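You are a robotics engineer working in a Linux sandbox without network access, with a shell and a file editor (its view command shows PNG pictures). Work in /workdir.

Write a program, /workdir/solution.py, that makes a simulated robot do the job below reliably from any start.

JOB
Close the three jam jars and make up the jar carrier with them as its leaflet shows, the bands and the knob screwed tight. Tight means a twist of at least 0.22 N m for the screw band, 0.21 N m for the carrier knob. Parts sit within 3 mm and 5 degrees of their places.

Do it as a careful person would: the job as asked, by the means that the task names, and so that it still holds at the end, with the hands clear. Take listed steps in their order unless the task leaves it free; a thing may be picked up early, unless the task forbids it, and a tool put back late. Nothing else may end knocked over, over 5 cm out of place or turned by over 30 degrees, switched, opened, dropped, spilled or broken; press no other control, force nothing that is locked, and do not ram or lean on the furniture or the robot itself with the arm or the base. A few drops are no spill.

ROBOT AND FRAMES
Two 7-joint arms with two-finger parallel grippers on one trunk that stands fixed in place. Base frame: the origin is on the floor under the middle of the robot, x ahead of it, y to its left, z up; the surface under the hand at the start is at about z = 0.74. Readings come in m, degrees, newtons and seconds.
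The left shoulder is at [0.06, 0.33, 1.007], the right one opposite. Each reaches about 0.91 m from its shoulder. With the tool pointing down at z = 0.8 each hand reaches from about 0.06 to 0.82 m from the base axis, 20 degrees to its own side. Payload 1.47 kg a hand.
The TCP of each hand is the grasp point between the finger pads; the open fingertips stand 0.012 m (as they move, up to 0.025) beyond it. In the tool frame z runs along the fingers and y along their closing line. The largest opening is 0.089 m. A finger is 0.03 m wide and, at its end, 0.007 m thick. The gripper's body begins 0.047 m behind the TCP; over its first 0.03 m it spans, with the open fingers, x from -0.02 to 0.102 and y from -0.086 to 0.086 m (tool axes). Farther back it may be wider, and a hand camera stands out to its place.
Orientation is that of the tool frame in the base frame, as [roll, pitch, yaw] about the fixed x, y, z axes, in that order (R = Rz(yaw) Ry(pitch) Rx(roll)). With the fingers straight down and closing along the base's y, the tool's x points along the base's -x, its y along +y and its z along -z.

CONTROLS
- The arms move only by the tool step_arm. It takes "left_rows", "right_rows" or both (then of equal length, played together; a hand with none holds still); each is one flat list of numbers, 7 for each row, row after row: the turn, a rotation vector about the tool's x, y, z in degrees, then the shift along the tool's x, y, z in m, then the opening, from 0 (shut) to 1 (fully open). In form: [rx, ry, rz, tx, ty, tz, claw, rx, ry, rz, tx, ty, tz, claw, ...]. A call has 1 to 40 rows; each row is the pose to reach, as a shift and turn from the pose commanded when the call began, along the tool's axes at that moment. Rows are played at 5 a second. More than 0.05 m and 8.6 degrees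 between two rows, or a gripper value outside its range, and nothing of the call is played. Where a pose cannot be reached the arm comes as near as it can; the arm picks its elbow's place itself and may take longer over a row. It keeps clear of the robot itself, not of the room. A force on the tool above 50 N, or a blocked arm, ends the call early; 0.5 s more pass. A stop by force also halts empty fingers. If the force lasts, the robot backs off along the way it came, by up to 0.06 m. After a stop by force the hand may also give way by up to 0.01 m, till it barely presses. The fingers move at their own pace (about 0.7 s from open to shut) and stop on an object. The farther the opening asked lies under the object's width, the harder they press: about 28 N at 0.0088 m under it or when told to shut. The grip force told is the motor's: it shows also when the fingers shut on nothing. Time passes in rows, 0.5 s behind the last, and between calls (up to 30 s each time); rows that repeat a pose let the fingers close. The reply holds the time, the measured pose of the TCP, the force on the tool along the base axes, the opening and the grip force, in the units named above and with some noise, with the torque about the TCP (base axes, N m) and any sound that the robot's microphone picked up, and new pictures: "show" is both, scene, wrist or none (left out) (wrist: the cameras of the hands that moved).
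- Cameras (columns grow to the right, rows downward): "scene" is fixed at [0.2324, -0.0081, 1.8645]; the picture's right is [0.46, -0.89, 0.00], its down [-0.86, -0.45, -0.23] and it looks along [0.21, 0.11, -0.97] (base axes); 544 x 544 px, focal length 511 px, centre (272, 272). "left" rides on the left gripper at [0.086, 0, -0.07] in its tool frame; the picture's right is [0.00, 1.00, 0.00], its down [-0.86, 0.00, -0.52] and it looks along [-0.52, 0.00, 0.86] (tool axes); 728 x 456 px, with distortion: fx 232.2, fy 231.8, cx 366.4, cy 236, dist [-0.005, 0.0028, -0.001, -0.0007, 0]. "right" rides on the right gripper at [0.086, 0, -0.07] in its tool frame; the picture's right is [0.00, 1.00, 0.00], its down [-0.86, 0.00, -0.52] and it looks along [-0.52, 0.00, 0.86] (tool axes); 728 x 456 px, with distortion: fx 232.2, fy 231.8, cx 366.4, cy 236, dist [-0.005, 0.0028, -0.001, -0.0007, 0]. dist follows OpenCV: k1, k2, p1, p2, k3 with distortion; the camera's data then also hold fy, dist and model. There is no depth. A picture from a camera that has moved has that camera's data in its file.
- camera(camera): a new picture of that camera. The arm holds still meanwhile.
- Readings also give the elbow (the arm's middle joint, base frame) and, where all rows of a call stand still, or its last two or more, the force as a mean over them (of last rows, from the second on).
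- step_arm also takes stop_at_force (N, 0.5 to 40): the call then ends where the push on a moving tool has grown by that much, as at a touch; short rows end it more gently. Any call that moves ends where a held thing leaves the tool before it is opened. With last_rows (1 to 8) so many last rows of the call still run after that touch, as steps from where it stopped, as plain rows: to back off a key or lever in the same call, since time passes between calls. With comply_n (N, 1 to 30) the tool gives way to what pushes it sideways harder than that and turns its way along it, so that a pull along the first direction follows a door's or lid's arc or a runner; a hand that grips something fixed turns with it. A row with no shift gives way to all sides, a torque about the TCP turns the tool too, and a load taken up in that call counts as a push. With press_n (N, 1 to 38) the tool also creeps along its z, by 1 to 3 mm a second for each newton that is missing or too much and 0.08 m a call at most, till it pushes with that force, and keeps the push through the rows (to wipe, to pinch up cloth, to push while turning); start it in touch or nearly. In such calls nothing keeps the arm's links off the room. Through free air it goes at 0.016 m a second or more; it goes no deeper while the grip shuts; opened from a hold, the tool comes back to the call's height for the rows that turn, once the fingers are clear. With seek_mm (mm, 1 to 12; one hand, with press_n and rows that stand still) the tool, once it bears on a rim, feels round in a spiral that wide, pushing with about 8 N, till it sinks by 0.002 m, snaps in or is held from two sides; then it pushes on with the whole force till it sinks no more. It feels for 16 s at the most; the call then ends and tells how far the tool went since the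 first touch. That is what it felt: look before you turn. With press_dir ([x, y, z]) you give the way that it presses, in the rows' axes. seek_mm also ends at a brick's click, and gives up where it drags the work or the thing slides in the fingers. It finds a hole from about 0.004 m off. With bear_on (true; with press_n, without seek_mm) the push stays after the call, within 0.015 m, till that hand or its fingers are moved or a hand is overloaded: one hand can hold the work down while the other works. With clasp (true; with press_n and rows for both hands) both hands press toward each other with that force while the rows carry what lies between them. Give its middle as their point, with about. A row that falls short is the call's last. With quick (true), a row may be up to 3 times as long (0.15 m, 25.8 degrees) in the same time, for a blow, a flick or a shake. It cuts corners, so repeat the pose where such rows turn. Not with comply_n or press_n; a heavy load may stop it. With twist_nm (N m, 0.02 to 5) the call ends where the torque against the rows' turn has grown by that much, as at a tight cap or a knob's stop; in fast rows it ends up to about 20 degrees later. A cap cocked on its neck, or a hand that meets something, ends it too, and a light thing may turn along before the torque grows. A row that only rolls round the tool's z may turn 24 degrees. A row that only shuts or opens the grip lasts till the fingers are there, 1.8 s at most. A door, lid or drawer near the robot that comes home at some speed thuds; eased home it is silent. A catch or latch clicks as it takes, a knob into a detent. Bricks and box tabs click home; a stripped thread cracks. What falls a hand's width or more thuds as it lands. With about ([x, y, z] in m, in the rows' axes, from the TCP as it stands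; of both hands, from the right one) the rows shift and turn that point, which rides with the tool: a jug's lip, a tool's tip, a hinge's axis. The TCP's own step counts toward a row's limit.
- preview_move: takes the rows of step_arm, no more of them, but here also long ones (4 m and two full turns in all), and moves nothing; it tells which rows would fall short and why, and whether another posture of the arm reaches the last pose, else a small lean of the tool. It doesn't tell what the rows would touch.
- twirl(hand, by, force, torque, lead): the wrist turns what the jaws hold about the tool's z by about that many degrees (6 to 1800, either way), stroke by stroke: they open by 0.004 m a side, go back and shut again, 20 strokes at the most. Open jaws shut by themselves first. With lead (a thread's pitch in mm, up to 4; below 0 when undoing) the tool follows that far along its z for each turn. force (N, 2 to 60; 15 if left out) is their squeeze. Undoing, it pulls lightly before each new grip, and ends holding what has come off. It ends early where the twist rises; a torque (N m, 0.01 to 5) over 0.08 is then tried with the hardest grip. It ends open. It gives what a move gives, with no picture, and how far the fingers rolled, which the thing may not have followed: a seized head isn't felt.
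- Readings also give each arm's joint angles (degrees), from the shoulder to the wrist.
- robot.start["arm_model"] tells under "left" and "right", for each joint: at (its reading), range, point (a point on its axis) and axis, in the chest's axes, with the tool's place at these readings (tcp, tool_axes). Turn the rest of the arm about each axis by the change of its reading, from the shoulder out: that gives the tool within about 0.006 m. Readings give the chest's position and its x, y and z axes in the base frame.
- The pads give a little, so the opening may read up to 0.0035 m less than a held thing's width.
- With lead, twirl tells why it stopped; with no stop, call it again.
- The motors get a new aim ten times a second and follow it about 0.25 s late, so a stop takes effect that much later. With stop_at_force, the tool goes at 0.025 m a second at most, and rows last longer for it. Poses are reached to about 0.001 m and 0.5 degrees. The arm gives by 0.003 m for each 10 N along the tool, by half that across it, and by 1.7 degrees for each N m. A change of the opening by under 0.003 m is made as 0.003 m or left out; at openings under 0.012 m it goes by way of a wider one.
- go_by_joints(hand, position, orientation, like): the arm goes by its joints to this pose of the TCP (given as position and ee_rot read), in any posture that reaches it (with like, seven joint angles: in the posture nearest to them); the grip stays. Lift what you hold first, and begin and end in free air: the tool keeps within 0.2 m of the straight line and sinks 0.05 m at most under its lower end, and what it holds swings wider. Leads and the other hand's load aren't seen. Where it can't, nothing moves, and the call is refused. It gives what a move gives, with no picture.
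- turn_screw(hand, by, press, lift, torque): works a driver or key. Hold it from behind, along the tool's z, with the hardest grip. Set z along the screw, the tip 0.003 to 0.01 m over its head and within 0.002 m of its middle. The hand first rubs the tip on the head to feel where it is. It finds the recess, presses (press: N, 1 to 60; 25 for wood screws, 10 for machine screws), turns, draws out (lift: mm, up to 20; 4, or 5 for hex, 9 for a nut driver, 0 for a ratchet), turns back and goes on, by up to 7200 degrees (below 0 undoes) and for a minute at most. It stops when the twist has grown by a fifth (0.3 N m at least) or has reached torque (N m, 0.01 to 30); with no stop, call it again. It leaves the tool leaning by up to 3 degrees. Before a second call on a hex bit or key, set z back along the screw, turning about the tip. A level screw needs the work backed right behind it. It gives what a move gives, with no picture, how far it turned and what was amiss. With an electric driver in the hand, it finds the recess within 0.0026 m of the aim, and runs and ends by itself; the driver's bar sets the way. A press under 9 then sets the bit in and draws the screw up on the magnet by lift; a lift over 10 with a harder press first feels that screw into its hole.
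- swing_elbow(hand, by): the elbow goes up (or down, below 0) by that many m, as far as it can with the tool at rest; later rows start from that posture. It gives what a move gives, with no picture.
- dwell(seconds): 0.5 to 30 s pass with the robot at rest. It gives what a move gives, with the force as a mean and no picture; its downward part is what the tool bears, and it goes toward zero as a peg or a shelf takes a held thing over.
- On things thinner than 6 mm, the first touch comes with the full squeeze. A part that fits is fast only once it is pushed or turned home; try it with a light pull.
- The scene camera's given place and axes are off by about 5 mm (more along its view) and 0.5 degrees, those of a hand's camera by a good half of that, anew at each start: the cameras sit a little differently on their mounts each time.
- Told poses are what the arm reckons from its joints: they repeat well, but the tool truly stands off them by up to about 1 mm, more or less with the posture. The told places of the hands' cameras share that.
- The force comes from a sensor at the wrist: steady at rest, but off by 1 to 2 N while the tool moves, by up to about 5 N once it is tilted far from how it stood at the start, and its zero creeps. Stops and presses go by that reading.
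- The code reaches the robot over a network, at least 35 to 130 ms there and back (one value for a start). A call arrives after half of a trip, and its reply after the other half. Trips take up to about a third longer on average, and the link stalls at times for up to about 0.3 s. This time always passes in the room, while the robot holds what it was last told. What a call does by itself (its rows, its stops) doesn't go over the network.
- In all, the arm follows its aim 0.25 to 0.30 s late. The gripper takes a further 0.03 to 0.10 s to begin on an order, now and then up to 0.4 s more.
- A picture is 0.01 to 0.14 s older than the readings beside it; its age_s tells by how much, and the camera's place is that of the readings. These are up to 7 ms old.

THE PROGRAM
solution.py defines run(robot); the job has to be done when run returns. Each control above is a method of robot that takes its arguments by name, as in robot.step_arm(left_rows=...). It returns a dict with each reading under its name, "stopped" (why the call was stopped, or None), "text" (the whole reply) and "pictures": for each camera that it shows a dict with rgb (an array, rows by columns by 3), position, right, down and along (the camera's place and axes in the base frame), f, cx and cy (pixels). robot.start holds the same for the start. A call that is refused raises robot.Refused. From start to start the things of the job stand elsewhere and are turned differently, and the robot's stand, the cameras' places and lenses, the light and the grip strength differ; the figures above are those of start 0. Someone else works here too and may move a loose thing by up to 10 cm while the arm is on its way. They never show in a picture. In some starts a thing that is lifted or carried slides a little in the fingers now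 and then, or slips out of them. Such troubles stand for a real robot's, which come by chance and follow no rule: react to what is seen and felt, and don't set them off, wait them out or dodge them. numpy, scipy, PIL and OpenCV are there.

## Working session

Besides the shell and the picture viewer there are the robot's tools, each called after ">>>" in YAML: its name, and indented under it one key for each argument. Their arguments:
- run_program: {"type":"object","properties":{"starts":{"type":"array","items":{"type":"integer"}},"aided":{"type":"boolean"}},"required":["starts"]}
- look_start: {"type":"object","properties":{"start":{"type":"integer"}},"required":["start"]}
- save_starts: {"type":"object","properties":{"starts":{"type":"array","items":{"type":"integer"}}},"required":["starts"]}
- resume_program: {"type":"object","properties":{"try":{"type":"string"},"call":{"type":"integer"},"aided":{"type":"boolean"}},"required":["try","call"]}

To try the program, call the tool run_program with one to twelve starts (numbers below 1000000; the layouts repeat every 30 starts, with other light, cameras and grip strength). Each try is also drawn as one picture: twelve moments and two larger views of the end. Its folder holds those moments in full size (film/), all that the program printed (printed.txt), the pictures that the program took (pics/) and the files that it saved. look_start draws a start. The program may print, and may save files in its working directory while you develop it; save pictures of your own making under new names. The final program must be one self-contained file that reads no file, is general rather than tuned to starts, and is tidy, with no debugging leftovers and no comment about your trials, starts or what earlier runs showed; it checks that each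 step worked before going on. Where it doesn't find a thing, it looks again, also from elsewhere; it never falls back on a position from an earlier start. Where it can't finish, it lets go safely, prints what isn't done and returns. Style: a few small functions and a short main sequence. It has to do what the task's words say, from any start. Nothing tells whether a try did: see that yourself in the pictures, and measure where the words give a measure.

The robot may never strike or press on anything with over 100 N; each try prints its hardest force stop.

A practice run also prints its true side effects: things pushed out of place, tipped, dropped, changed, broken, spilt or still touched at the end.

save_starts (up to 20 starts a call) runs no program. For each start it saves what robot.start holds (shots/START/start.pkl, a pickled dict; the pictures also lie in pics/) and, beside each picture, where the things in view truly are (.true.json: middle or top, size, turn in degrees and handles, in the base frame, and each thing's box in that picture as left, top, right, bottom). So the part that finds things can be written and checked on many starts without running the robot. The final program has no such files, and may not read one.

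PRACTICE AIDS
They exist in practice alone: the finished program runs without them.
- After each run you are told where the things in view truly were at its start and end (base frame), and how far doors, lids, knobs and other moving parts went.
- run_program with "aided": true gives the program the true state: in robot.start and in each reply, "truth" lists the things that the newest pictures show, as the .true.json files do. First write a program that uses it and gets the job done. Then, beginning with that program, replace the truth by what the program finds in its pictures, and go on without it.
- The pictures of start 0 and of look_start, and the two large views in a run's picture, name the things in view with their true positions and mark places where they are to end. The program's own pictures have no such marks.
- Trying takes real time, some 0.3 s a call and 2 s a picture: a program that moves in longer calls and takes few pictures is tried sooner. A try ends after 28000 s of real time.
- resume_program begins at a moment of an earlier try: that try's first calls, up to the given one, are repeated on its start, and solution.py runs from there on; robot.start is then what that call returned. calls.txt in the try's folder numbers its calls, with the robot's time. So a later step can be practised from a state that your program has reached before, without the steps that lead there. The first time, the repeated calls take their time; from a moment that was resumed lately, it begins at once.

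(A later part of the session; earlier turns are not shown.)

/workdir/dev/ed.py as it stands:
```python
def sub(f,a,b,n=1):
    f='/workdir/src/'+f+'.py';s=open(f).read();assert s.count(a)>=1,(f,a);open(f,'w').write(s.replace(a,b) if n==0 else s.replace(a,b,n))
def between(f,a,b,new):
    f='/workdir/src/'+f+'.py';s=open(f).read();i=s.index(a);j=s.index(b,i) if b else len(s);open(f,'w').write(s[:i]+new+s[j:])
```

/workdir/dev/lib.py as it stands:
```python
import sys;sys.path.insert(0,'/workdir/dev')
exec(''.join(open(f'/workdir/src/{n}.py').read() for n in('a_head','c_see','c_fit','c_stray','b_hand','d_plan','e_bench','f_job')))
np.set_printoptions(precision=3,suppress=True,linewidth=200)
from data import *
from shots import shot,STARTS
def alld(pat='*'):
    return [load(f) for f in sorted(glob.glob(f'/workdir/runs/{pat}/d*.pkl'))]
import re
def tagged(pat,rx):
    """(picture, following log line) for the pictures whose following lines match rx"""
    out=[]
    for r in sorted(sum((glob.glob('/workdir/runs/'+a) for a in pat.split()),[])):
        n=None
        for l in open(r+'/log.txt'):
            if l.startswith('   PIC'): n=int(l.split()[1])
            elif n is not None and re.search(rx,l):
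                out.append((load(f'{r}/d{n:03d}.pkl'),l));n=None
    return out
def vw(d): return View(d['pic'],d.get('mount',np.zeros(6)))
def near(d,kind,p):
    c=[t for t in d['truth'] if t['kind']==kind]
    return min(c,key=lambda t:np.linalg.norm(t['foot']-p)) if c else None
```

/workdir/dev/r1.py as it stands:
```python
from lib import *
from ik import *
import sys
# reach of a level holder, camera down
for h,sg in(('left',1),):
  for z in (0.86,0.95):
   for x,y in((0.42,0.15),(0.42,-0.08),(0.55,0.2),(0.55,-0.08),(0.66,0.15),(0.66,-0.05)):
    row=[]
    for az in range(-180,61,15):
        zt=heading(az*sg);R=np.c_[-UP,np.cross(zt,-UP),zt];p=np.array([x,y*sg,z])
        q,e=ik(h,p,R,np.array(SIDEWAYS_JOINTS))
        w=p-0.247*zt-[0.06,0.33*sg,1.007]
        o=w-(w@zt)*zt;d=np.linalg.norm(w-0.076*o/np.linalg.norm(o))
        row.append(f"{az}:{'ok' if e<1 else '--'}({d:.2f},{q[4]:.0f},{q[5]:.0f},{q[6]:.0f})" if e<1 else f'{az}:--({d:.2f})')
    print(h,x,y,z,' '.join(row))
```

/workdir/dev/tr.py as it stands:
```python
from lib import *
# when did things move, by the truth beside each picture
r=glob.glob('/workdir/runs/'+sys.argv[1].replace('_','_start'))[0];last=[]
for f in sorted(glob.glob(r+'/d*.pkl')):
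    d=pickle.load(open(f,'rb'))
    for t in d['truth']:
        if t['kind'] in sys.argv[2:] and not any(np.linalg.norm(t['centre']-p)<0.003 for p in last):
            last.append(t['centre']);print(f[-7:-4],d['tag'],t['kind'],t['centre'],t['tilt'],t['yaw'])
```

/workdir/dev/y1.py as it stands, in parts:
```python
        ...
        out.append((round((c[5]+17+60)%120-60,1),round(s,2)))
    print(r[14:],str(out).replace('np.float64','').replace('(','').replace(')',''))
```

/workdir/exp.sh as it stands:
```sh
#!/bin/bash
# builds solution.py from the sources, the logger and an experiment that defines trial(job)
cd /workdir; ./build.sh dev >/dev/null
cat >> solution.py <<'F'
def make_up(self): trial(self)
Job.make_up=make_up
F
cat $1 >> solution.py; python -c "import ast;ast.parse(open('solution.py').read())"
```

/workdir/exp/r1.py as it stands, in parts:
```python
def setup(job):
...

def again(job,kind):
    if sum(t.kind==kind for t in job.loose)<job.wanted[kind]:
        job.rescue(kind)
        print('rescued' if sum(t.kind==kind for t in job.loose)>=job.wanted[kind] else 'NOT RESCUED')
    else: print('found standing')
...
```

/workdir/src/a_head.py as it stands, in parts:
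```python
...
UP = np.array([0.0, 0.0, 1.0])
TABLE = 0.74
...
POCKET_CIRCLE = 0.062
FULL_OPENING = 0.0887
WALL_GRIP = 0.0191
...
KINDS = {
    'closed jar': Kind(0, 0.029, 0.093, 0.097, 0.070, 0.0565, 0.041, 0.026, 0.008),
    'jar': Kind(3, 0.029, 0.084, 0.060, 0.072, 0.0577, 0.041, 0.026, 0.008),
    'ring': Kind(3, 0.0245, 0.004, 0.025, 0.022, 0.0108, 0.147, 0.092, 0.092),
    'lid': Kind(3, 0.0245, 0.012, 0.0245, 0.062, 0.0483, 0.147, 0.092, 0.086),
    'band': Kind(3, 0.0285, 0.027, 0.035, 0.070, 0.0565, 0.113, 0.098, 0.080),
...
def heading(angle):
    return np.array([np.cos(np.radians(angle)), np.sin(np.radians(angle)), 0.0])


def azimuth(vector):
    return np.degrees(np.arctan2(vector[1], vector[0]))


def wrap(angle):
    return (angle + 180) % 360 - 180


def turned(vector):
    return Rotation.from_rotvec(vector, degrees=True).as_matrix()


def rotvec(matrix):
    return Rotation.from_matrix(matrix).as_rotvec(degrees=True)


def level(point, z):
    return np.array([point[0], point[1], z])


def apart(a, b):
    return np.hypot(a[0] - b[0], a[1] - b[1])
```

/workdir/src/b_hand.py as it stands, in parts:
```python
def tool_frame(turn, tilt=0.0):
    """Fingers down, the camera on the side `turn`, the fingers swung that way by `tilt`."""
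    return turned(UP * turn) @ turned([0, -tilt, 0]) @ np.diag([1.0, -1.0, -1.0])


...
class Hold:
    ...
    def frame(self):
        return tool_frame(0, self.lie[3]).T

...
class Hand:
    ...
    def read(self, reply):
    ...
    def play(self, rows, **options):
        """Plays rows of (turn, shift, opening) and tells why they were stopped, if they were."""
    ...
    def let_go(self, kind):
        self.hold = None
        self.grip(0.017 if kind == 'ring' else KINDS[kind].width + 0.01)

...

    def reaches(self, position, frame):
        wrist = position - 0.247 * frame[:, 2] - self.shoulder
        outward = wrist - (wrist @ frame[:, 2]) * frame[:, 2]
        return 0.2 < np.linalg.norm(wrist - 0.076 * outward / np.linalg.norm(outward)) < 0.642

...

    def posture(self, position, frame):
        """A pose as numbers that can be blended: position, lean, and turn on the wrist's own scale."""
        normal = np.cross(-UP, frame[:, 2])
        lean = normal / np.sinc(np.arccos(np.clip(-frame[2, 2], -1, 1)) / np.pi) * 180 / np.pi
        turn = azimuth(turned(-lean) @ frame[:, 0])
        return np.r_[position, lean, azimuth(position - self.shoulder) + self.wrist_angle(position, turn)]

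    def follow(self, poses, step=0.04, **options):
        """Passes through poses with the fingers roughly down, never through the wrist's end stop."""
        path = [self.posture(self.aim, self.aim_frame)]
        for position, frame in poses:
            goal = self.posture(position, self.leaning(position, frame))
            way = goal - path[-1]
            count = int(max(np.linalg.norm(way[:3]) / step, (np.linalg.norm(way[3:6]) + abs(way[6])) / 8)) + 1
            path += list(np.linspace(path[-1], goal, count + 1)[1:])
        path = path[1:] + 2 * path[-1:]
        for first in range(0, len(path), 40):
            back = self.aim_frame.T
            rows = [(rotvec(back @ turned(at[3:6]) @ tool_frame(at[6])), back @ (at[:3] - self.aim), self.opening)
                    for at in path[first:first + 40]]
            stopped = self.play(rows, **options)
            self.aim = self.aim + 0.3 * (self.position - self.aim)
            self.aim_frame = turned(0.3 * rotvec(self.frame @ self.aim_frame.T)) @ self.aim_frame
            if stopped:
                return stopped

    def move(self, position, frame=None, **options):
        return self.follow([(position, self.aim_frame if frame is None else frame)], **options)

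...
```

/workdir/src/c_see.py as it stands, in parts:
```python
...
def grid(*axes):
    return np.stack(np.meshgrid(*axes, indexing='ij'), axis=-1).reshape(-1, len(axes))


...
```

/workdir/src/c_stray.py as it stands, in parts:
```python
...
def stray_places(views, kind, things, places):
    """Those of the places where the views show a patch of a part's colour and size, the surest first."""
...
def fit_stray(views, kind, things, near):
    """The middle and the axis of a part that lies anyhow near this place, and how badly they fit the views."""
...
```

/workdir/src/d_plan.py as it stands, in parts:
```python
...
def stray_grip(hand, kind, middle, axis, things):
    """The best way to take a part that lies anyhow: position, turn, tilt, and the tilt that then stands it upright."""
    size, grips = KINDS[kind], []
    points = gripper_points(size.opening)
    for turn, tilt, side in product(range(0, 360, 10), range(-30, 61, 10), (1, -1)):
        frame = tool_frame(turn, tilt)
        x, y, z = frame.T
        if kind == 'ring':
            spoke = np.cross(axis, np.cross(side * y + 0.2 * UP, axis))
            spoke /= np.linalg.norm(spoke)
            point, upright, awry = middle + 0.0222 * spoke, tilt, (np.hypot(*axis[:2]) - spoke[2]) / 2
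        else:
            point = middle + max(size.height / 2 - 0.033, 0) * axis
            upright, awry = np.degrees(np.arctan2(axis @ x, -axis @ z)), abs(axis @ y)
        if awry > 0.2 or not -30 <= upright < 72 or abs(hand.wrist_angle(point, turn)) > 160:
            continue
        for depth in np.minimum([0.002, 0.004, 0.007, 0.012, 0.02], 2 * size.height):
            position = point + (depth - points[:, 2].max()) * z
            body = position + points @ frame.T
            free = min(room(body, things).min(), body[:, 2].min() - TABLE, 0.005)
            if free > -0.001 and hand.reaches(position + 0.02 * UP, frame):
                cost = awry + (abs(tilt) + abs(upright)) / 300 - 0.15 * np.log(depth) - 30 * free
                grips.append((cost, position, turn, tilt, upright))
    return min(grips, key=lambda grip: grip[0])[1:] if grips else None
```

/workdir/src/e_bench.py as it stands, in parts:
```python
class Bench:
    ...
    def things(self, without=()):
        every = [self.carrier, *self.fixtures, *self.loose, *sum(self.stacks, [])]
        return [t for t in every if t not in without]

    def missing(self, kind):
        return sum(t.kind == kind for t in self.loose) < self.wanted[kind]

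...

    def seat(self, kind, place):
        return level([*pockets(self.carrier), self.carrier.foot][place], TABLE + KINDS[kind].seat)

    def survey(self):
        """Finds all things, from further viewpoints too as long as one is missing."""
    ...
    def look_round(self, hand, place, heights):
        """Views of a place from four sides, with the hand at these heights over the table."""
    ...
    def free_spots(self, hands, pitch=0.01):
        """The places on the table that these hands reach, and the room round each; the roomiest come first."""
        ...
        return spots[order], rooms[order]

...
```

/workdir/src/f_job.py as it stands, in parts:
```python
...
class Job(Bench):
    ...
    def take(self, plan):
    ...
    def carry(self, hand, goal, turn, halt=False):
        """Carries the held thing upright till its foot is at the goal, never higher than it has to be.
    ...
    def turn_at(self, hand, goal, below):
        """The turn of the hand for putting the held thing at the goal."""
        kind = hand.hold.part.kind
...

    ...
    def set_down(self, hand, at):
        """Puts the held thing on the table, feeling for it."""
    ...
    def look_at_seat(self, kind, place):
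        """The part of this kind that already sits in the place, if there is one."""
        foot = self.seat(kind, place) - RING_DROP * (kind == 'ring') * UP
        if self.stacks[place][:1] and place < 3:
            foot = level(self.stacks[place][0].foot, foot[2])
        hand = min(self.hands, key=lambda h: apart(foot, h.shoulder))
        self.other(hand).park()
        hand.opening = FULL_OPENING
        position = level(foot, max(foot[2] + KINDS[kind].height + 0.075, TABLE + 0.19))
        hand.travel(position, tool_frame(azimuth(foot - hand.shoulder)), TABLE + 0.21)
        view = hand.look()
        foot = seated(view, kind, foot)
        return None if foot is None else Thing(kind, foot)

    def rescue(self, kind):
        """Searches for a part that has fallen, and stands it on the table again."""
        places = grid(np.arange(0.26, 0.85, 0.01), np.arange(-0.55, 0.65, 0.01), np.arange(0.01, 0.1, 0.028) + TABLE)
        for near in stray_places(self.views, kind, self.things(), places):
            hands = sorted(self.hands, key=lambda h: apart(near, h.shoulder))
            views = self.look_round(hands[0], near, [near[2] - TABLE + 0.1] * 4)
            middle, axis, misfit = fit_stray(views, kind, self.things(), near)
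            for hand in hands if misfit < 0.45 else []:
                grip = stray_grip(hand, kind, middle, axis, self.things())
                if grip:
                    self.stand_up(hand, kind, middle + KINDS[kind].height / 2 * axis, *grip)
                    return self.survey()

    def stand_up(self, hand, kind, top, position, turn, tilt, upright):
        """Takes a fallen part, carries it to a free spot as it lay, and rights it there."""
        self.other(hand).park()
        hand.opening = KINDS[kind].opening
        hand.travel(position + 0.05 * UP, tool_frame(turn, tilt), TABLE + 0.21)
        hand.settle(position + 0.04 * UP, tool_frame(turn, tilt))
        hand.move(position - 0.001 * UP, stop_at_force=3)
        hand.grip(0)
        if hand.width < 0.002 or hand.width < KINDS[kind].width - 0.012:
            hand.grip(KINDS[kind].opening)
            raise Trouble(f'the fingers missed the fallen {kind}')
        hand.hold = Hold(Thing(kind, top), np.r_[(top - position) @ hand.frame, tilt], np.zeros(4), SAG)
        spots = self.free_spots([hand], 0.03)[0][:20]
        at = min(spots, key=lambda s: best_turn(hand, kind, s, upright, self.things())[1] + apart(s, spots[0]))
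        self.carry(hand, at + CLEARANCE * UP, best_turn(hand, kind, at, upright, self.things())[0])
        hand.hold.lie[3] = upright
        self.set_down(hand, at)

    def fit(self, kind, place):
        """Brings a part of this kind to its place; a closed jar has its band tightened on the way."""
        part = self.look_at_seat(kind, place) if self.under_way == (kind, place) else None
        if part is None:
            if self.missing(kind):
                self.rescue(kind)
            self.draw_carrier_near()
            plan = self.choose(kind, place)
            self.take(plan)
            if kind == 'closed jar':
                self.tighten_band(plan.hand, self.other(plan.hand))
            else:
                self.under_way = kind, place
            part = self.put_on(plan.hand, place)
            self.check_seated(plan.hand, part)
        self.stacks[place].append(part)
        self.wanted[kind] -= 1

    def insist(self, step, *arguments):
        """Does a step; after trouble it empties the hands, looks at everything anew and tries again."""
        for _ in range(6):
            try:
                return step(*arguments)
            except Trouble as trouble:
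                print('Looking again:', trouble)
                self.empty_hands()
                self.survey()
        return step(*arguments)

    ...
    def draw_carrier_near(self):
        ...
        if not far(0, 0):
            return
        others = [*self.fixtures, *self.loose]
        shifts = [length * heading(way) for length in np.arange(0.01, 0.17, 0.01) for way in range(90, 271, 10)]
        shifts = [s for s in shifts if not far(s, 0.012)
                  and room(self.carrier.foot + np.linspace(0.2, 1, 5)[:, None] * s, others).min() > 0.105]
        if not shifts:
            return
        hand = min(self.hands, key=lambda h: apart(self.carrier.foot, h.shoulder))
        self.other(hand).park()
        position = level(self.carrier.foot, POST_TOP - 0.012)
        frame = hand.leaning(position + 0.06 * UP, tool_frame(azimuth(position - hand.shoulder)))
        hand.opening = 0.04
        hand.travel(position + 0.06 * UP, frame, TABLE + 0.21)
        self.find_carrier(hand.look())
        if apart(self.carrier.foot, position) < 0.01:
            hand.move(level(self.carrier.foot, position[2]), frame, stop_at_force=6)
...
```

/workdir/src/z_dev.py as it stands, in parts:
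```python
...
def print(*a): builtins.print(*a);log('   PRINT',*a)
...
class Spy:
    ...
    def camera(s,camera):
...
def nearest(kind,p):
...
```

```bash
cd /workdir && PYTHONPATH=dev python - <<'E'
from ed import *
between('b_hand',"    def reaches(self","    def posture",'''    def stretch(self, position, frame):
        """How far the end of the forearm is from the shoulder with the tool at this pose."""
        wrist = position - 0.247 * frame[:, 2] - self.shoulder
        outward = wrist - (wrist @ frame[:, 2]) * frame[:, 2]
        return np.linalg.norm(wrist - 0.076 * outward / np.linalg.norm(outward))

    def reaches(self, position, frame):
        return 0.2 < self.stretch(position, frame) < ARM_LENGTH

    def leaning(self, position, frame):
        """The frame, leant outward just as far as it takes to reach the position."""
        axis = heading(azimuth(position - self.shoulder) - 90)
        frames = (turned(axis * lean) @ frame for lean in range(45))
        return next((f for f in frames if self.stretch(position, f) < ARM_LENGTH), frame)

''')
sub('a_head',"FULL_OPENING = ","ARM_LENGTH = 0.642\nFULL_OPENING = ")
between('b_hand',"        path = [self.posture(self.aim","    def move(self",'''        goals = [self.posture(position, self.leaning(position, frame)) for position, frame in poses]
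        for _ in range(6):
            path, back = [self.posture(self.aim, self.aim_frame)], self.aim_frame.T
            for goal in goals:
                way = goal - path[-1]
                count = int(max(np.linalg.norm(way[:3]) / step, (np.linalg.norm(way[3:6]) + abs(way[6])) / 8)) + 1
                path += list(np.linspace(path[-1], goal, count + 1)[1:])
            path, goals = (path[1:] + 2 * path[-1:])[:40], path[39:]
            stopped = self.play([(rotvec(back @ turned(at[3:6]) @ tool_frame(at[6])), back @ (at[:3] - self.aim),
                                  self.opening) for at in path], **options)
            self.aim = self.aim + 0.3 * (self.position - self.aim)
            self.aim_frame = turned(0.3 * rotvec(self.frame @ self.aim_frame.T)) @ self.aim_frame
            if stopped or not goals:
                return stopped

''')
sub('b_hand',"path, goals = (path[1:] + 2 * path[-1:])[:40], path[39:]","path, goals = path[1:39] + 2 * path[-1:] * (len(path) < 40), path[39:]")
sub('d_plan','''            upright, awry = np.degrees(np.arctan2(axis @ x, -axis @ z)), abs(axis @ y)
''','''            upright, awry = wrap(np.degrees(np.arctan2(axis @ x, -axis @ z)) - 90 * (axis[2] < -0.5)), abs(axis @ y)
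''')
sub('d_plan','''    """The best way to take a part that lies anyhow: position, turn, tilt, and the tilt that then stands it upright."""''','''    """The best way to take a part that lies anyhow: position, turn, tilt, and the tilt that then stands it upright.

    A part that is upside down is only turned onto its side."""''')
between('f_job',"    def rescue(self","    def stand_up",'''    def search(self, kind):
        """The middle and the axis of a part that has fallen, if one shows anywhere."""
        places = grid(np.arange(0.26, 0.85, 0.01), np.arange(-0.55, 0.65, 0.01), np.arange(0.01, 0.1, 0.028) + TABLE)
        for near in stray_places(self.views, kind, self.things(), places):
            views = self.look_round(self.nearest(near)[0], near, [near[2] - TABLE + 0.1] * 4)
            middle, axis, misfit = fit_stray(views, kind, self.things(), near)
            if misfit < 0.45 and apart(middle, near) < 0.035:
                return middle, axis

    def rescue(self, kind):
        """Stands the parts of this kind that have fallen on the table again."""
        for _ in range(3):
            lie = self.missing(kind) and self.search(kind)
            grips = [(h, stray_grip(h, kind, *lie, self.things())) for h in self.nearest(lie[0])] if lie else []
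            hand, grip = next((pair for pair in grips if pair[1]), (None, None))
            if grip is None:
                return
            self.stand_up(hand, kind, lie[0] + KINDS[kind].height / 2 * lie[1], *grip)
            self.survey()

''')
sub('f_job','''            if self.missing(kind):
                self.rescue(kind)
''','''            self.rescue(kind)
''')
sub('e_bench',"    def seat(self","""    def nearest(self, point):
        return sorted(self.hands, key=lambda hand: apart(point, hand.shoulder))

    def seat(self""")
sub('f_job',"min(self.hands, key=lambda h: apart(foot, h.shoulder))","self.nearest(foot)[0]")
sub('f_job',"min(self.hands, key=lambda h: apart(self.carrier.foot, h.shoulder))","self.nearest(self.carrier.foot)[0]")
sub('f_job',"""            except Trouble as trouble:
                print('Looking""","""            except (Trouble, self.robot.Refused) as trouble:
                print('Looking""")
s=open('/workdir/exp/setup.py').read()
i=s.index('def again');s=s[:i]+'''def again(job,kind,at):
    job.rescue(kind)
    if job.missing(kind): return print('NOT RESCUED')
    parts=[t for t in job.loose if t.kind==kind]
    new=[t for t in parts if not any(apart(t.foot,p)<0.01 for p in LAST['old'])]
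    keep=job.loose;job.loose=[t for t in keep if t.kind!=kind]+new[:1]
    plan=job.plan(kind,at,[],kind=='ring');job.loose=keep
    job.take(plan);job.set_down(plan.hand,job.free_spots([plan.hand])[0][0]);print('took it')
def stage(job,kind,at,tilt=0,roll=0,turn=None):
    plan=job.plan(kind,level(at,TABLE+0.16),[],kind=='ring')
    job.take(plan);h=plan.hand;LAST['old']=[t.foot for t in job.loose]
    turn=job.turn_at(h,level(at,TABLE+0.16),[]) if turn is None else turn
    with suppress(Trouble):
        job.carry(h,at,turn)
        if tilt or roll: h.move(h.position,tool_frame(turn,tilt)@turned([roll,0,0]))
    h.let_go(kind);h.grip(h.opening+0.006);h.move(h.position+0.05*UP)
    job.survey()
    job.insist(again,job,kind,level(at,TABLE+0.16))
    return not job.missing(kind)
'''
open('/workdir/exp/setup.py','w').write(s)
E
cat exp/setup.py > exp/r1.py; cat >> exp/r1.py <<'E'
def trial(job):
    setup(job)
    for kind,z,tilt in (('jar',0.015,55),('sleeve',0.015,50),('band',0.05,70),('knob',0.03,50)):
        print('DROP',kind)
        at=job.free_spots(job.hands)[0][0]
        stage(job,kind,at+z*UP,tilt)
    job.robot.camera(camera='scene')
E
./exp.sh exp/r1.py
```

```text
(no output)
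```

>>> run_program:
  starts: [95,100]
  aided: true

```text
start 95: the program ran to its end; ended at 1735 s after 751 calls; force stops 1, the hardest at 56 N; side effects: none; picture: runs/036_start95/film.png
truly, at the start (base frame, m): jar carrier middle [0.505, 0.135, 0.813], turned -98.0 degrees; glass-top jar middle [0.725, 0.266, 0.782], turned 17.0 degrees; sealing ring middle [0.48, -0.038, 0.756], turned -90.0 degrees; glass disc lid middle [0.805, -0.117, 0.746], turned -179.0 degrees; glass-top jar middle [0.39, 0.462, 0.782], turned 73.0 degrees; sealing ring middle [0.48, -0.12, 0.756], turned -90.0 degrees; glass disc lid middle [0.566, -0.098, 0.746], turned -111.0 degrees; glass-top jar middle [0.69, 0.453, 0.782], turned -167.0 degrees; sealing ring middle [0.48, -0.202, 0.756], turned -90.0 degrees; glass disc lid middle [0.377, -0.07, 0.746], turned -93.0 degrees; wooden sleeve middle [0.398, -0.127, 0.77], turned -67.0 degrees; screw band middle [0.448, 0.347, 0.753], turned -24.0 degrees; screw band middle [0.587, 0.371, 0.753], turned -112.0 degrees; screw band middle [0.627, 0.585, 0.753], turned 15.0 degrees; carrier knob middle [0.371, -0.182, 0.755], turned -145.0 degrees; ribbed drying board middle [0.48, -0.12, 0.747], turned -90.0 degrees
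truly, at the end (base frame, m): jar carrier middle [0.505, 0.135, 0.813], turned -98.0 degrees; glass-top jar middle [0.725, 0.266, 0.782], turned 17.0 degrees; sealing ring middle [0.48, -0.038, 0.756], turned -90.0 degrees; glass disc lid middle [0.805, -0.117, 0.746], turned -179.0 degrees; glass-top jar middle [0.441, -0.37, 0.782], turned 31.0 degrees; sealing ring middle [0.48, -0.12, 0.756], turned -90.0 degrees; glass disc lid middle [0.566, -0.098, 0.746], turned -111.0 degrees; glass-top jar middle [0.69, 0.453, 0.782], turned -167.0 degrees; sealing ring middle [0.48, -0.202, 0.756], turned -90.0 degrees; glass disc lid middle [0.377, -0.07, 0.746], turned -93.0 degrees; wooden sleeve middle [0.64, 0.001, 0.77], turned 97.0 degrees; screw band middle [0.479, 0.44, 0.753], turned -159.0 degrees; screw band middle [0.587, 0.371, 0.753], turned -112.0 degrees; screw band middle [0.627, 0.585, 0.753], turned 15.0 degrees; carrier knob middle [0.43, 0.321, 0.755], turned -45.0 degrees
setup {'closed jar': 0, 'jar': 3, 'ring': 3, 'lid': 3, 'band': 3, 'sleeve': 1, 'knob': 1}
DROP jar
took it
DROP sleeve
Looking again: the sleeve is no longer where it stood
Looking again: the sleeve is no longer where it stood
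Looking again: the sleeve is no longer where it stood
Looking again: the sleeve is no longer where it stood
took it
DROP band
took it
DROP knob
Looking again: the knob is no longer where it stood
Looking again: the fingers missed the knob
Looking again: the knob is no longer where it stood
Looking again: the fingers missed the knob
took it
The carrier is made up; the bands and the knob are tight.

start 100: the program ran to its end; ended at 1793 s after 735 calls; force stops 0; side effects: none; picture: runs/036_start100/film.png
truly, at the start (base frame, m): jar carrier middle [0.561, 0.032, 0.813], turned -89.0 degrees; glass-top jar middle [0.575, 0.363, 0.782], turned 45.0 degrees; sealing ring middle [0.521, -0.165, 0.756], turned -100.0 degrees; glass disc lid middle [0.657, -0.16, 0.746], turned -98.0 degrees; glass-top jar middle [0.638, 0.202, 0.782], turned -68.0 degrees; sealing ring middle [0.506, -0.245, 0.756], turned -100.0 degrees; glass disc lid middle [0.395, -0.302, 0.746], turned 52.0 degrees; glass-top jar middle [0.389, 0.476, 0.782], turned -138.0 degrees; sealing ring middle [0.492, -0.326, 0.756], turned -100.0 degrees; glass disc lid middle [0.67, -0.314, 0.746], turned 102.0 degrees; wooden sleeve middle [0.747, 0.109, 0.77], turned 62.0 degrees; screw band middle [0.729, -0.065, 0.753], turned -178.0 degrees; screw band middle [0.449, 0.318, 0.753], turned 8.0 degrees; screw band middle [0.685, 0.358, 0.753], turned 126.0 degrees; carrier knob middle [0.809, -0.24, 0.755], turned -171.0 degrees; ribbed drying board middle [0.506, -0.245, 0.747], turned -100.0 degrees
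truly, at the end (base frame, m): jar carrier middle [0.561, 0.032, 0.813], turned -89.0 degrees; glass-top jar middle [0.575, 0.363, 0.782], turned 45.0 degrees; sealing ring middle [0.521, -0.165, 0.756], turned -100.0 degrees; glass disc lid middle [0.657, -0.16, 0.746], turned -98.0 degrees; glass-top jar middle [0.638, 0.202, 0.782], turned -68.0 degrees; sealing ring middle [0.506, -0.245, 0.756], turned -100.0 degrees; glass disc lid middle [0.395, -0.302, 0.746], turned 52.0 degrees; glass-top jar middle [0.461, 0.2, 0.782], turned 167.0 degrees; sealing ring middle [0.492, -0.326, 0.756], turned -100.0 degrees; glass disc lid middle [0.67, -0.314, 0.746], turned 102.0 degrees; wooden sleeve middle [0.42, -0.45, 0.77], turned -117.0 degrees; screw band middle [0.729, -0.065, 0.753], turned -178.0 degrees; screw band middle [0.561, -0.451, 0.753], turned 90.0 degrees; screw band middle [0.685, 0.358, 0.753], turned 126.0 degrees; carrier knob middle [0.784, -0.449, 0.755], turned -41.0 degrees
setup {'closed jar': 0, 'jar': 3, 'ring': 3, 'lid': 3, 'band': 3, 'sleeve': 1, 'knob': 1}
DROP jar
took it
DROP sleeve
Looking again: the sleeve is no longer where it stood
Looking again: the sleeve is no longer where it stood
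Looking again: the sleeve is no longer where it stood
Looking again: the sleeve is no longer where it stood
took it
DROP band
took it
DROP knob
Looking again: the knob is no longer where it stood
Looking again: the knob is no longer where it stood
Looking again: the fingers missed the knob
Looking again: the fingers missed the knob
NOT RESCUED
The carrier is made up; the bands and the knob are tight.
```

```bash
cd /workdir && python dev/rep.py '036*' | grep -v "PRINT Look\|LOC" | sed 's/np.float64//' | cut -c1-200; grep -h "out of reach\|above 50\|blocked" runs/036*/log.txt | cut -c1-260; cd dev; python tr.py 036_95 sleeve knob band jar | grep -v "^000"; python tr.py 036_100 sleeve knob band jar | grep -v "^000"
```

```text
== 036_start100 852
   78.1  PRINT setup {'closed jar': 0, 'jar': 3, 'ring': 3, 'lid': 3, 'band': 3, 'sleeve': 1, 'knob': 1}
   78.1  PRINT DROP jar
   229.8  STRAY jar near [0.46 0.2 0.778] fit [0.4511 0.201 0.7683] [-0.94 0.33 0.13] tilt 82 misfit 0.12 TRUE (([-0.9, 1. , -0.7]), 90)
   229.8  GRIP left (([0.4448, 0.2032, 0.7681]), 340, 60, (-22.485071327237875))
   229.8  GRIP right (([0.4435, 0.2036, 0.767 ]), 160, -20, (62.485071327237875))
   342.8  PRINT took it
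   342.8  PRINT DROP sleeve
   747.4  STRAY sleeve near [ 0.4 -0.07 0.75] fit [ 0.4013 -0.0758 0.7515] [-0.68 0.73 0.03] tilt 88 misfit 0.00 TRUE (([-0.7, 0.2, 0.5]), 90)
   747.4  GRIP right (([ 0.3969, -0.0705, 0.7702]), 130, -20, (68.27576405879918))
   747.4  GRIP left None
   857.2  PRINT took it
   857.2  PRINT DROP band
   1012.1  STRAY band near [ 0.38 -0.06 0.75] fit [ 0.3843 -0.0681 0.7539] [ 0.06 0.05 -1. ] tilt 175 misfit 0.21 TRUE (([0.3, 0.9, 0.9]), 180)
   1012.1  GRIP right (([ 0.3872, -0.0657, 0.7642]), 40, -20, (65.47019435469844))
   1012.1  GRIP left (([ 0.3872, -0.0657, 0.7642]), 40, -20, (65.47019435469844))
   1182.6  STRAY band near [ 0.59 -0.45 0.75] fit [ 0.5878 -0.4386 0.7682] [ 0.99 -0.16 -0.03] tilt 92 misfit 0.07 TRUE (([-0.2, 1.4, -0.8]), 90)
   1182.6  GRIP right (([ 0.5871, -0.4385, 0.7663]), 350, -20, (71.7904495264672))
   1182.6  GRIP left None
   1215.2 r carry<set_down<stand_up [0.645, -0.4487, 0.8136] [-179.6, -70 ...  w 0.0556 q -6 5 the right forearm leant on something, up to 28 N | stops so far: 1 | stopped in row 14 (right hand): the 
   1216.2 r move<set_down<stand_up [0.645, -0.4489, 0.8145] [180.0, -70.8 ...  w 0.0556 q -6 4 the right forearm leant on something, up to 24 N | stops so far: 2 | stopped in row 1 (right hand): the a
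   1281.1  PRINT took it
   1281.1  PRINT DROP knob
   1518.3  STRAY knob near [ 0.33 -0.14 0.75] fit [ 0.3305 -0.1366 0.7562] [0.8 0.51 0.33] tilt 71 misfit 0.04 TRUE (([-2.5, -0.6, 2.2]), 66)
   1518.3  GRIP right (([ 0.3305, -0.1366, 0.7675]), 30, 0, (70.77186885586576))
   1518.3  GRIP left (([ 0.3305, -0.1366, 0.7675]), 30, 0, (70.77186885586576))
   1785.9  STRAY knob near [0.48 0.02 0.778] fit [0.4804 0.0351 0.7617] [ 0.21 0.18 -0.96] tilt 164 misfit 0.12 TRUE (([-303.6, 484.1, 6.7]), 180)
   1785.9  GRIP left None
   1785.9  GRIP right None
   1785.9  PRINT NOT RESCUED
   1785.9  PRINT The carrier is made up; the bands and the knob are tight.
   twists [] loc err p50/p95 [ 1.3 21.1]
== 036_start95 874
   75.3  PRINT setup {'closed jar': 0, 'jar': 3, 'ring': 3, 'lid': 3, 'band': 3, 'sleeve': 1, 'knob': 1}
   75.3  PRINT DROP jar
   217.3  STRAY jar near [ 0.64 -0.01 0.778] fit [ 0.6256 -0.0092 0.7698] [-0.83 0.54 0.13] tilt 82 misfit 0.07 TRUE (([-2.4, 0.8, 0.8]), 90)
   217.3  GRIP right (([ 0.62 , -0.0056, 0.7697]), 330, 60, (-22.286525580938758))
   217.3  GRIP left (([ 0.62 , -0.0056, 0.7697]), 330, 60, (-22.286525580938758))
   324.9  PRINT took it
   324.9  PRINT DROP sleeve
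   634.4  STRAY sleeve near [ 0.64 -0.02 0.75] fit [ 0.6401 -0.0196 0.7519] [-0.8 -0.6 0.02] tilt 89 misfit 0.00 TRUE (([0.1, 0.4, 0.9]), 90)
   634.4  GRIP right None
   634.4  GRIP left (([ 0.6349, -0.024 , 0.7707]), 220, -20, (68.84144001881367))
   741.3  PRINT took it
   741.3  PRINT DROP band
   885.3  STRAY band near [0.39 0.03 0.75] fit [0.3886 0.0327 0.7525] [-0.07 -0. -1. ] tilt 176 misfit 0.19 TRUE None
   885.3  GRIP left (([0.3838, 0.0327, 0.7656]), 180, -20, (65.71569377480955))
   885.3  GRIP right (([0.3838, 0.0327, 0.7656]), 180, -20, (65.71569377480955))
   1047.5  STRAY band near [0.46 0.44 0.778] fit [0.465 0.4447 0.768 ] [0.95 0.32 0.03] tilt 88 misfit 0.10 TRUE (([-0. , -0.3, -1. ]), 90)
   1047.5  GRIP left (([0.4643, 0.4445, 0.7661]), 20, -20, (68.30686112558635))
   1047.5  GRIP right None
   1152.2  PRINT took it
   1152.2  PRINT DROP knob
   1392.1  STRAY knob near [0.36 0. 0.75] fit [0.3596 0.0002 0.7576] [-0.01 -0.01 -1. ] tilt 179 misfit 0.02 TRUE (([-0.4, -0.8, 2.6]), 180)
   1392.1  GRIP left (([ 0.3544, -0.0017, 0.7729]), 200, -20, (69.14095991701171))
   1392.1  GRIP right (([ 0.3544, -0.0017, 0.7729]), 200, -20, (69.14095991701171))
   1523.5  HOLD knob grasp<take 0.002 [-6.1 0.7 4.1 3.2] share 0.45 TRUE (([-12.2, -0.6, -1. ]), 90)
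   1634.0  STRAY knob near [0.46 0.34 0.75] fit [0.4683 0.3306 0.7582] [ 1. 0.04 -0.03] tilt 92 misfit 0.11 TRUE (([-0.7, -0.4, 3.2]), 90)
   1634.0  GRIP left (([0.4738, 0.3306, 0.7734]), 0, -20, (71.90401362307762))
   1634.0  GRIP right None
   1730.9  PRINT took it
   1730.9  PRINT The carrier is made up; the bands and the knob are tight.
   twists [] loc err p50/p95 [ 1.  14.2]
120.6 l move<travel<survey [0.6304, 0.3634, 1.0795] [-179.9, -19.9, 0.2] F [0.5, 0.1, 0.2] T -0.01 w 0.0888 q -30 170 left hand out of reach, approached as far as the arm can: row 7 (row 7: the arm is stretched; short by 0.01 m and 0.0 degrees)
1215.2 r carry<set_down<stand_up [0.645, -0.4487, 0.8136] [-179.6, -70.7, -10.4] F [1.2, -0.7, -0.4] T 0.09 w 0.0556 q -6 5 the right forearm leant on something, up to 28 N | stops so far: 1 | stopped in row 14 (right hand): the arm was blocked (forearm on som
1216.2 r move<set_down<stand_up [0.645, -0.4489, 0.8145] [180.0, -70.8, -10.1] F [1.1, -1.1, -0.6] T 0.15 w 0.0556 q -6 4 the right forearm leant on something, up to 24 N | stops so far: 2 | stopped in row 1 (right hand): the arm was blocked (forearm on someth
1560.9 r move<set_down<stand_up [0.7101, -0.418, 0.7915] [179.7, -70.5, -9.8] F [1.2, -1.1, -0.4] T 0.15 w 0.0316 q 101 -64 right hand out of reach, approached as far as the arm can: row 1 (row 1: joint 2, 5 at its end (1 is at the shoulder); short by 0.013 m 
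928.5 l carry<set_down<stand_up [0.4143, 0.4257, 0.8279] [-179.5, -65.7, 19.4] F [0.0, 0.1, 0.3] T -0.01 w 0.056 q -36 38 left hand out of reach, approached as far as the arm can: row 15 (row 15: the arm would meet the robot's body; short by 0.004 m and 0.0 de
945.4 l move<travel<survey [0.6327, 0.3617, 1.0797] [179.9, -20.0, 0.1] F [-0.6, -0.8, -0.2] T 0.03 w 0.0888 q -105 -169 left hand out of reach, approached as far as the arm can: row 7 (row 7: joint 6 at its end (1 is at the shoulder); short by 0.008 m and 0.0
948.1 l move<travel<survey [0.5074, 0.08, 1.0776] [-179.9, -20.3, 0.0] F [-0.7, -0.1, 0.4] T 0.02 w 0.0888 q -91 -112 left hand out of reach, approached as far as the arm can: row 9 (row 9: joint 1, 6 at its end (1 is at the shoulder); short by 0.021 m and 0.0
1430.0 l carry<set_down<stand_up [0.3853, 0.33, 0.8313] [179.6, -69.0, 0.5] F [-0.2, -0.3, 0.2] T 0.06 w 0.0312 q -50 110 left hand out of reach, approached as far as the arm can: row 18 (row 18: the arm would meet the robot's body; short by 0.005 m and 0.0 de
1441.8 l move<travel<survey [0.4508, 0.3283, 0.8678] [-178.6, -69.7, -1.3] F [-0.7, -0.4, 0.3] T 0.06 w 0.0888 q -76 115 left hand out of reach, approached as far as the arm can: row 1 (row 1: joint 2, 6 at its end (1 is at the shoulder); short by 0.013 m and 
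1447.8 l move<travel<survey [0.6332, 0.3623, 1.0804] [179.8, -20.3, 0.3] F [-0.6, -1.3, 0.1] T 0.07 w 0.0888 q -80 160 left hand out of reach, approached as far as the arm can: row 7 (row 7: joint 6 at its end (1 is at the shoulder); short by 0.007 m and 0.0 d
1666.5 l carry<set_down<stand_up [0.4598, 0.2996, 0.8152] [178.9, -72.0, 0.8] F [-0.2, -0.7, -0.3] T 0.12 w 0.0308 q 63 170 left hand out of reach, approached as far as the arm can: row 13 (row 13: the arm would meet the robot's body; short by 0.008 m and 0.0 
1676.2 l move<leave<set_down [0.4617, 0.2982, 0.8253] [-179.1, -71.8, -0.9] F [-0.2, -0.8, 0.2] T 0.12 w 0.0416 q 62 176 left hand out of reach, approached as far as the arm can: row 2 (row 2: joint 7 at its end (1 is at the shoulder); short by 0.02 m and 0.0 
1677.5 l move<travel<survey [0.4617, 0.2982, 0.8253] [-179.2, -71.8, -0.9] F [-0.1, -0.8, 0.0] T 0.11 w 0.0888 q 62 176 left hand out of reach, approached as far as the arm can: row 1 (row 1: joint 7 at its end (1 is at the shoulder); short by 0.033 m and 0.0 
1678.4 l move<travel<survey [0.4617, 0.2982, 0.8253] [-179.2, -71.8, -0.9] F [-0.2, -0.8, 0.0] T 0.12 w 0.0888 q 62 176 left hand out of reach, approached as far as the arm can: row 1 (row 1: joint 7 at its end (1 is at the shoulder); short by 0.038 m and 6.0 
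1679.3 l move<travel<survey [0.4617, 0.2982, 0.8253] [-179.2, -71.8, -0.9] F [-0.2, -0.7, 0.1] T 0.1 w 0.0888 q 62 176 left hand out of reach, approached as far as the arm can: row 1 (row 1: joint 7 at its end (1 is at the shoulder); short by 0.033 m and 0.0 d
1680.1 l move<travel<survey [0.4617, 0.2982, 0.8253] [-179.2, -71.8, -0.9] F [-0.3, -0.9, 0.1] T 0.13 w 0.0888 q 62 176 left hand out of reach, approached as far as the arm can: row 1 (row 1: joint 7 at its end (1 is at the shoulder); short by 0.04 m and 6.0 d
1681.0 l move<travel<survey [0.4617, 0.2982, 0.8253] [-179.2, -71.8, -0.9] F [-0.2, -1.0, 0.0] T 0.14 w 0.0888 q 62 176 left hand out of reach, approached as far as the arm can: row 1 (row 1: joint 7 at its end (1 is at the shoulder); short by 0.033 m and 0.0 
1681.9 l move<travel<survey [0.4617, 0.2982, 0.8253] [-179.2, -71.8, -0.9] F [-0.2, -0.8, 0.0] T 0.12 w 0.0888 q 62 176 left hand out of reach, approached as far as the arm can: row 1 (row 1: joint 7 at its end (1 is at the shoulder); short by 0.039 m and 6.0 
1682.8 l move<park<survey [0.4617, 0.2982, 0.8253] [-179.2, -71.8, -0.9] F [-0.4, -0.7, -0.1] T 0.09 w 0.0888 q 62 176 left hand out of reach, approached as far as the arm can: row 1 (row 1: joint 7 at its end (1 is at the shoulder); short by 0.035 m and 0.0 d
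020 survey<stage jar [ 0.628 -0.01   0.769] 90 57.0
038 survey<rescue jar [ 0.508 -0.363  0.782] 0 41.0
048 take<stage jar [ 0.441 -0.37   0.782] 0 31.0
051 survey<stage sleeve [ 0.64  -0.02   0.751] 90 -53.0
104 survey<rescue sleeve [0.672 0.112 0.77 ] 0 107.0
114 take<stage sleeve [0.64  0.001 0.77 ] 0 97.0
135 survey<rescue band [0.465 0.445 0.769] 90 -70.0
153 survey<rescue band [0.476 0.33  0.753] 0 -169.0
163 take<stage band [0.479 0.44  0.753] 0 -159.0
166 survey<stage knob [0.358 0.002 0.755] 180 60.0
202 survey<rescue knob [0.469 0.328 0.756] 90 -90.0
219 grasp<take knob [0.469 0.331 0.756] 90 -90.0
238 survey<rescue knob [0.482 0.299 0.755] 0 -45.0
248 trial<make_up knob [0.43  0.321 0.755] 0 -45.0
020 survey<stage jar [0.452 0.2   0.769] 90 -109.0
038 survey<rescue jar [0.489 0.452 0.782] 0 -158.0
048 take<stage jar [0.461 0.2   0.782] 0 167.0
051 survey<stage sleeve [ 0.402 -0.076  0.751] 90 42.0
117 survey<rescue sleeve [ 0.57  -0.452  0.77 ] 0 -107.0
127 take<stage sleeve [ 0.42 -0.45  0.77] 0 -117.0
130 survey<stage band [ 0.384 -0.069  0.753] 180 104.0
148 survey<rescue band [ 0.588 -0.44   0.769] 90 80.0
166 survey<rescue band [ 0.662 -0.453  0.753] 0 90.0
176 take<stage band [ 0.561 -0.451  0.753] 0 90.0
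179 survey<stage knob [ 0.333 -0.136  0.754] 66 -151.0
213 survey<rescue knob [ 0.78  -0.447  0.755] 180 -45.0
231 survey<insist knob [ 0.784 -0.449  0.755] 180 -41.0
```

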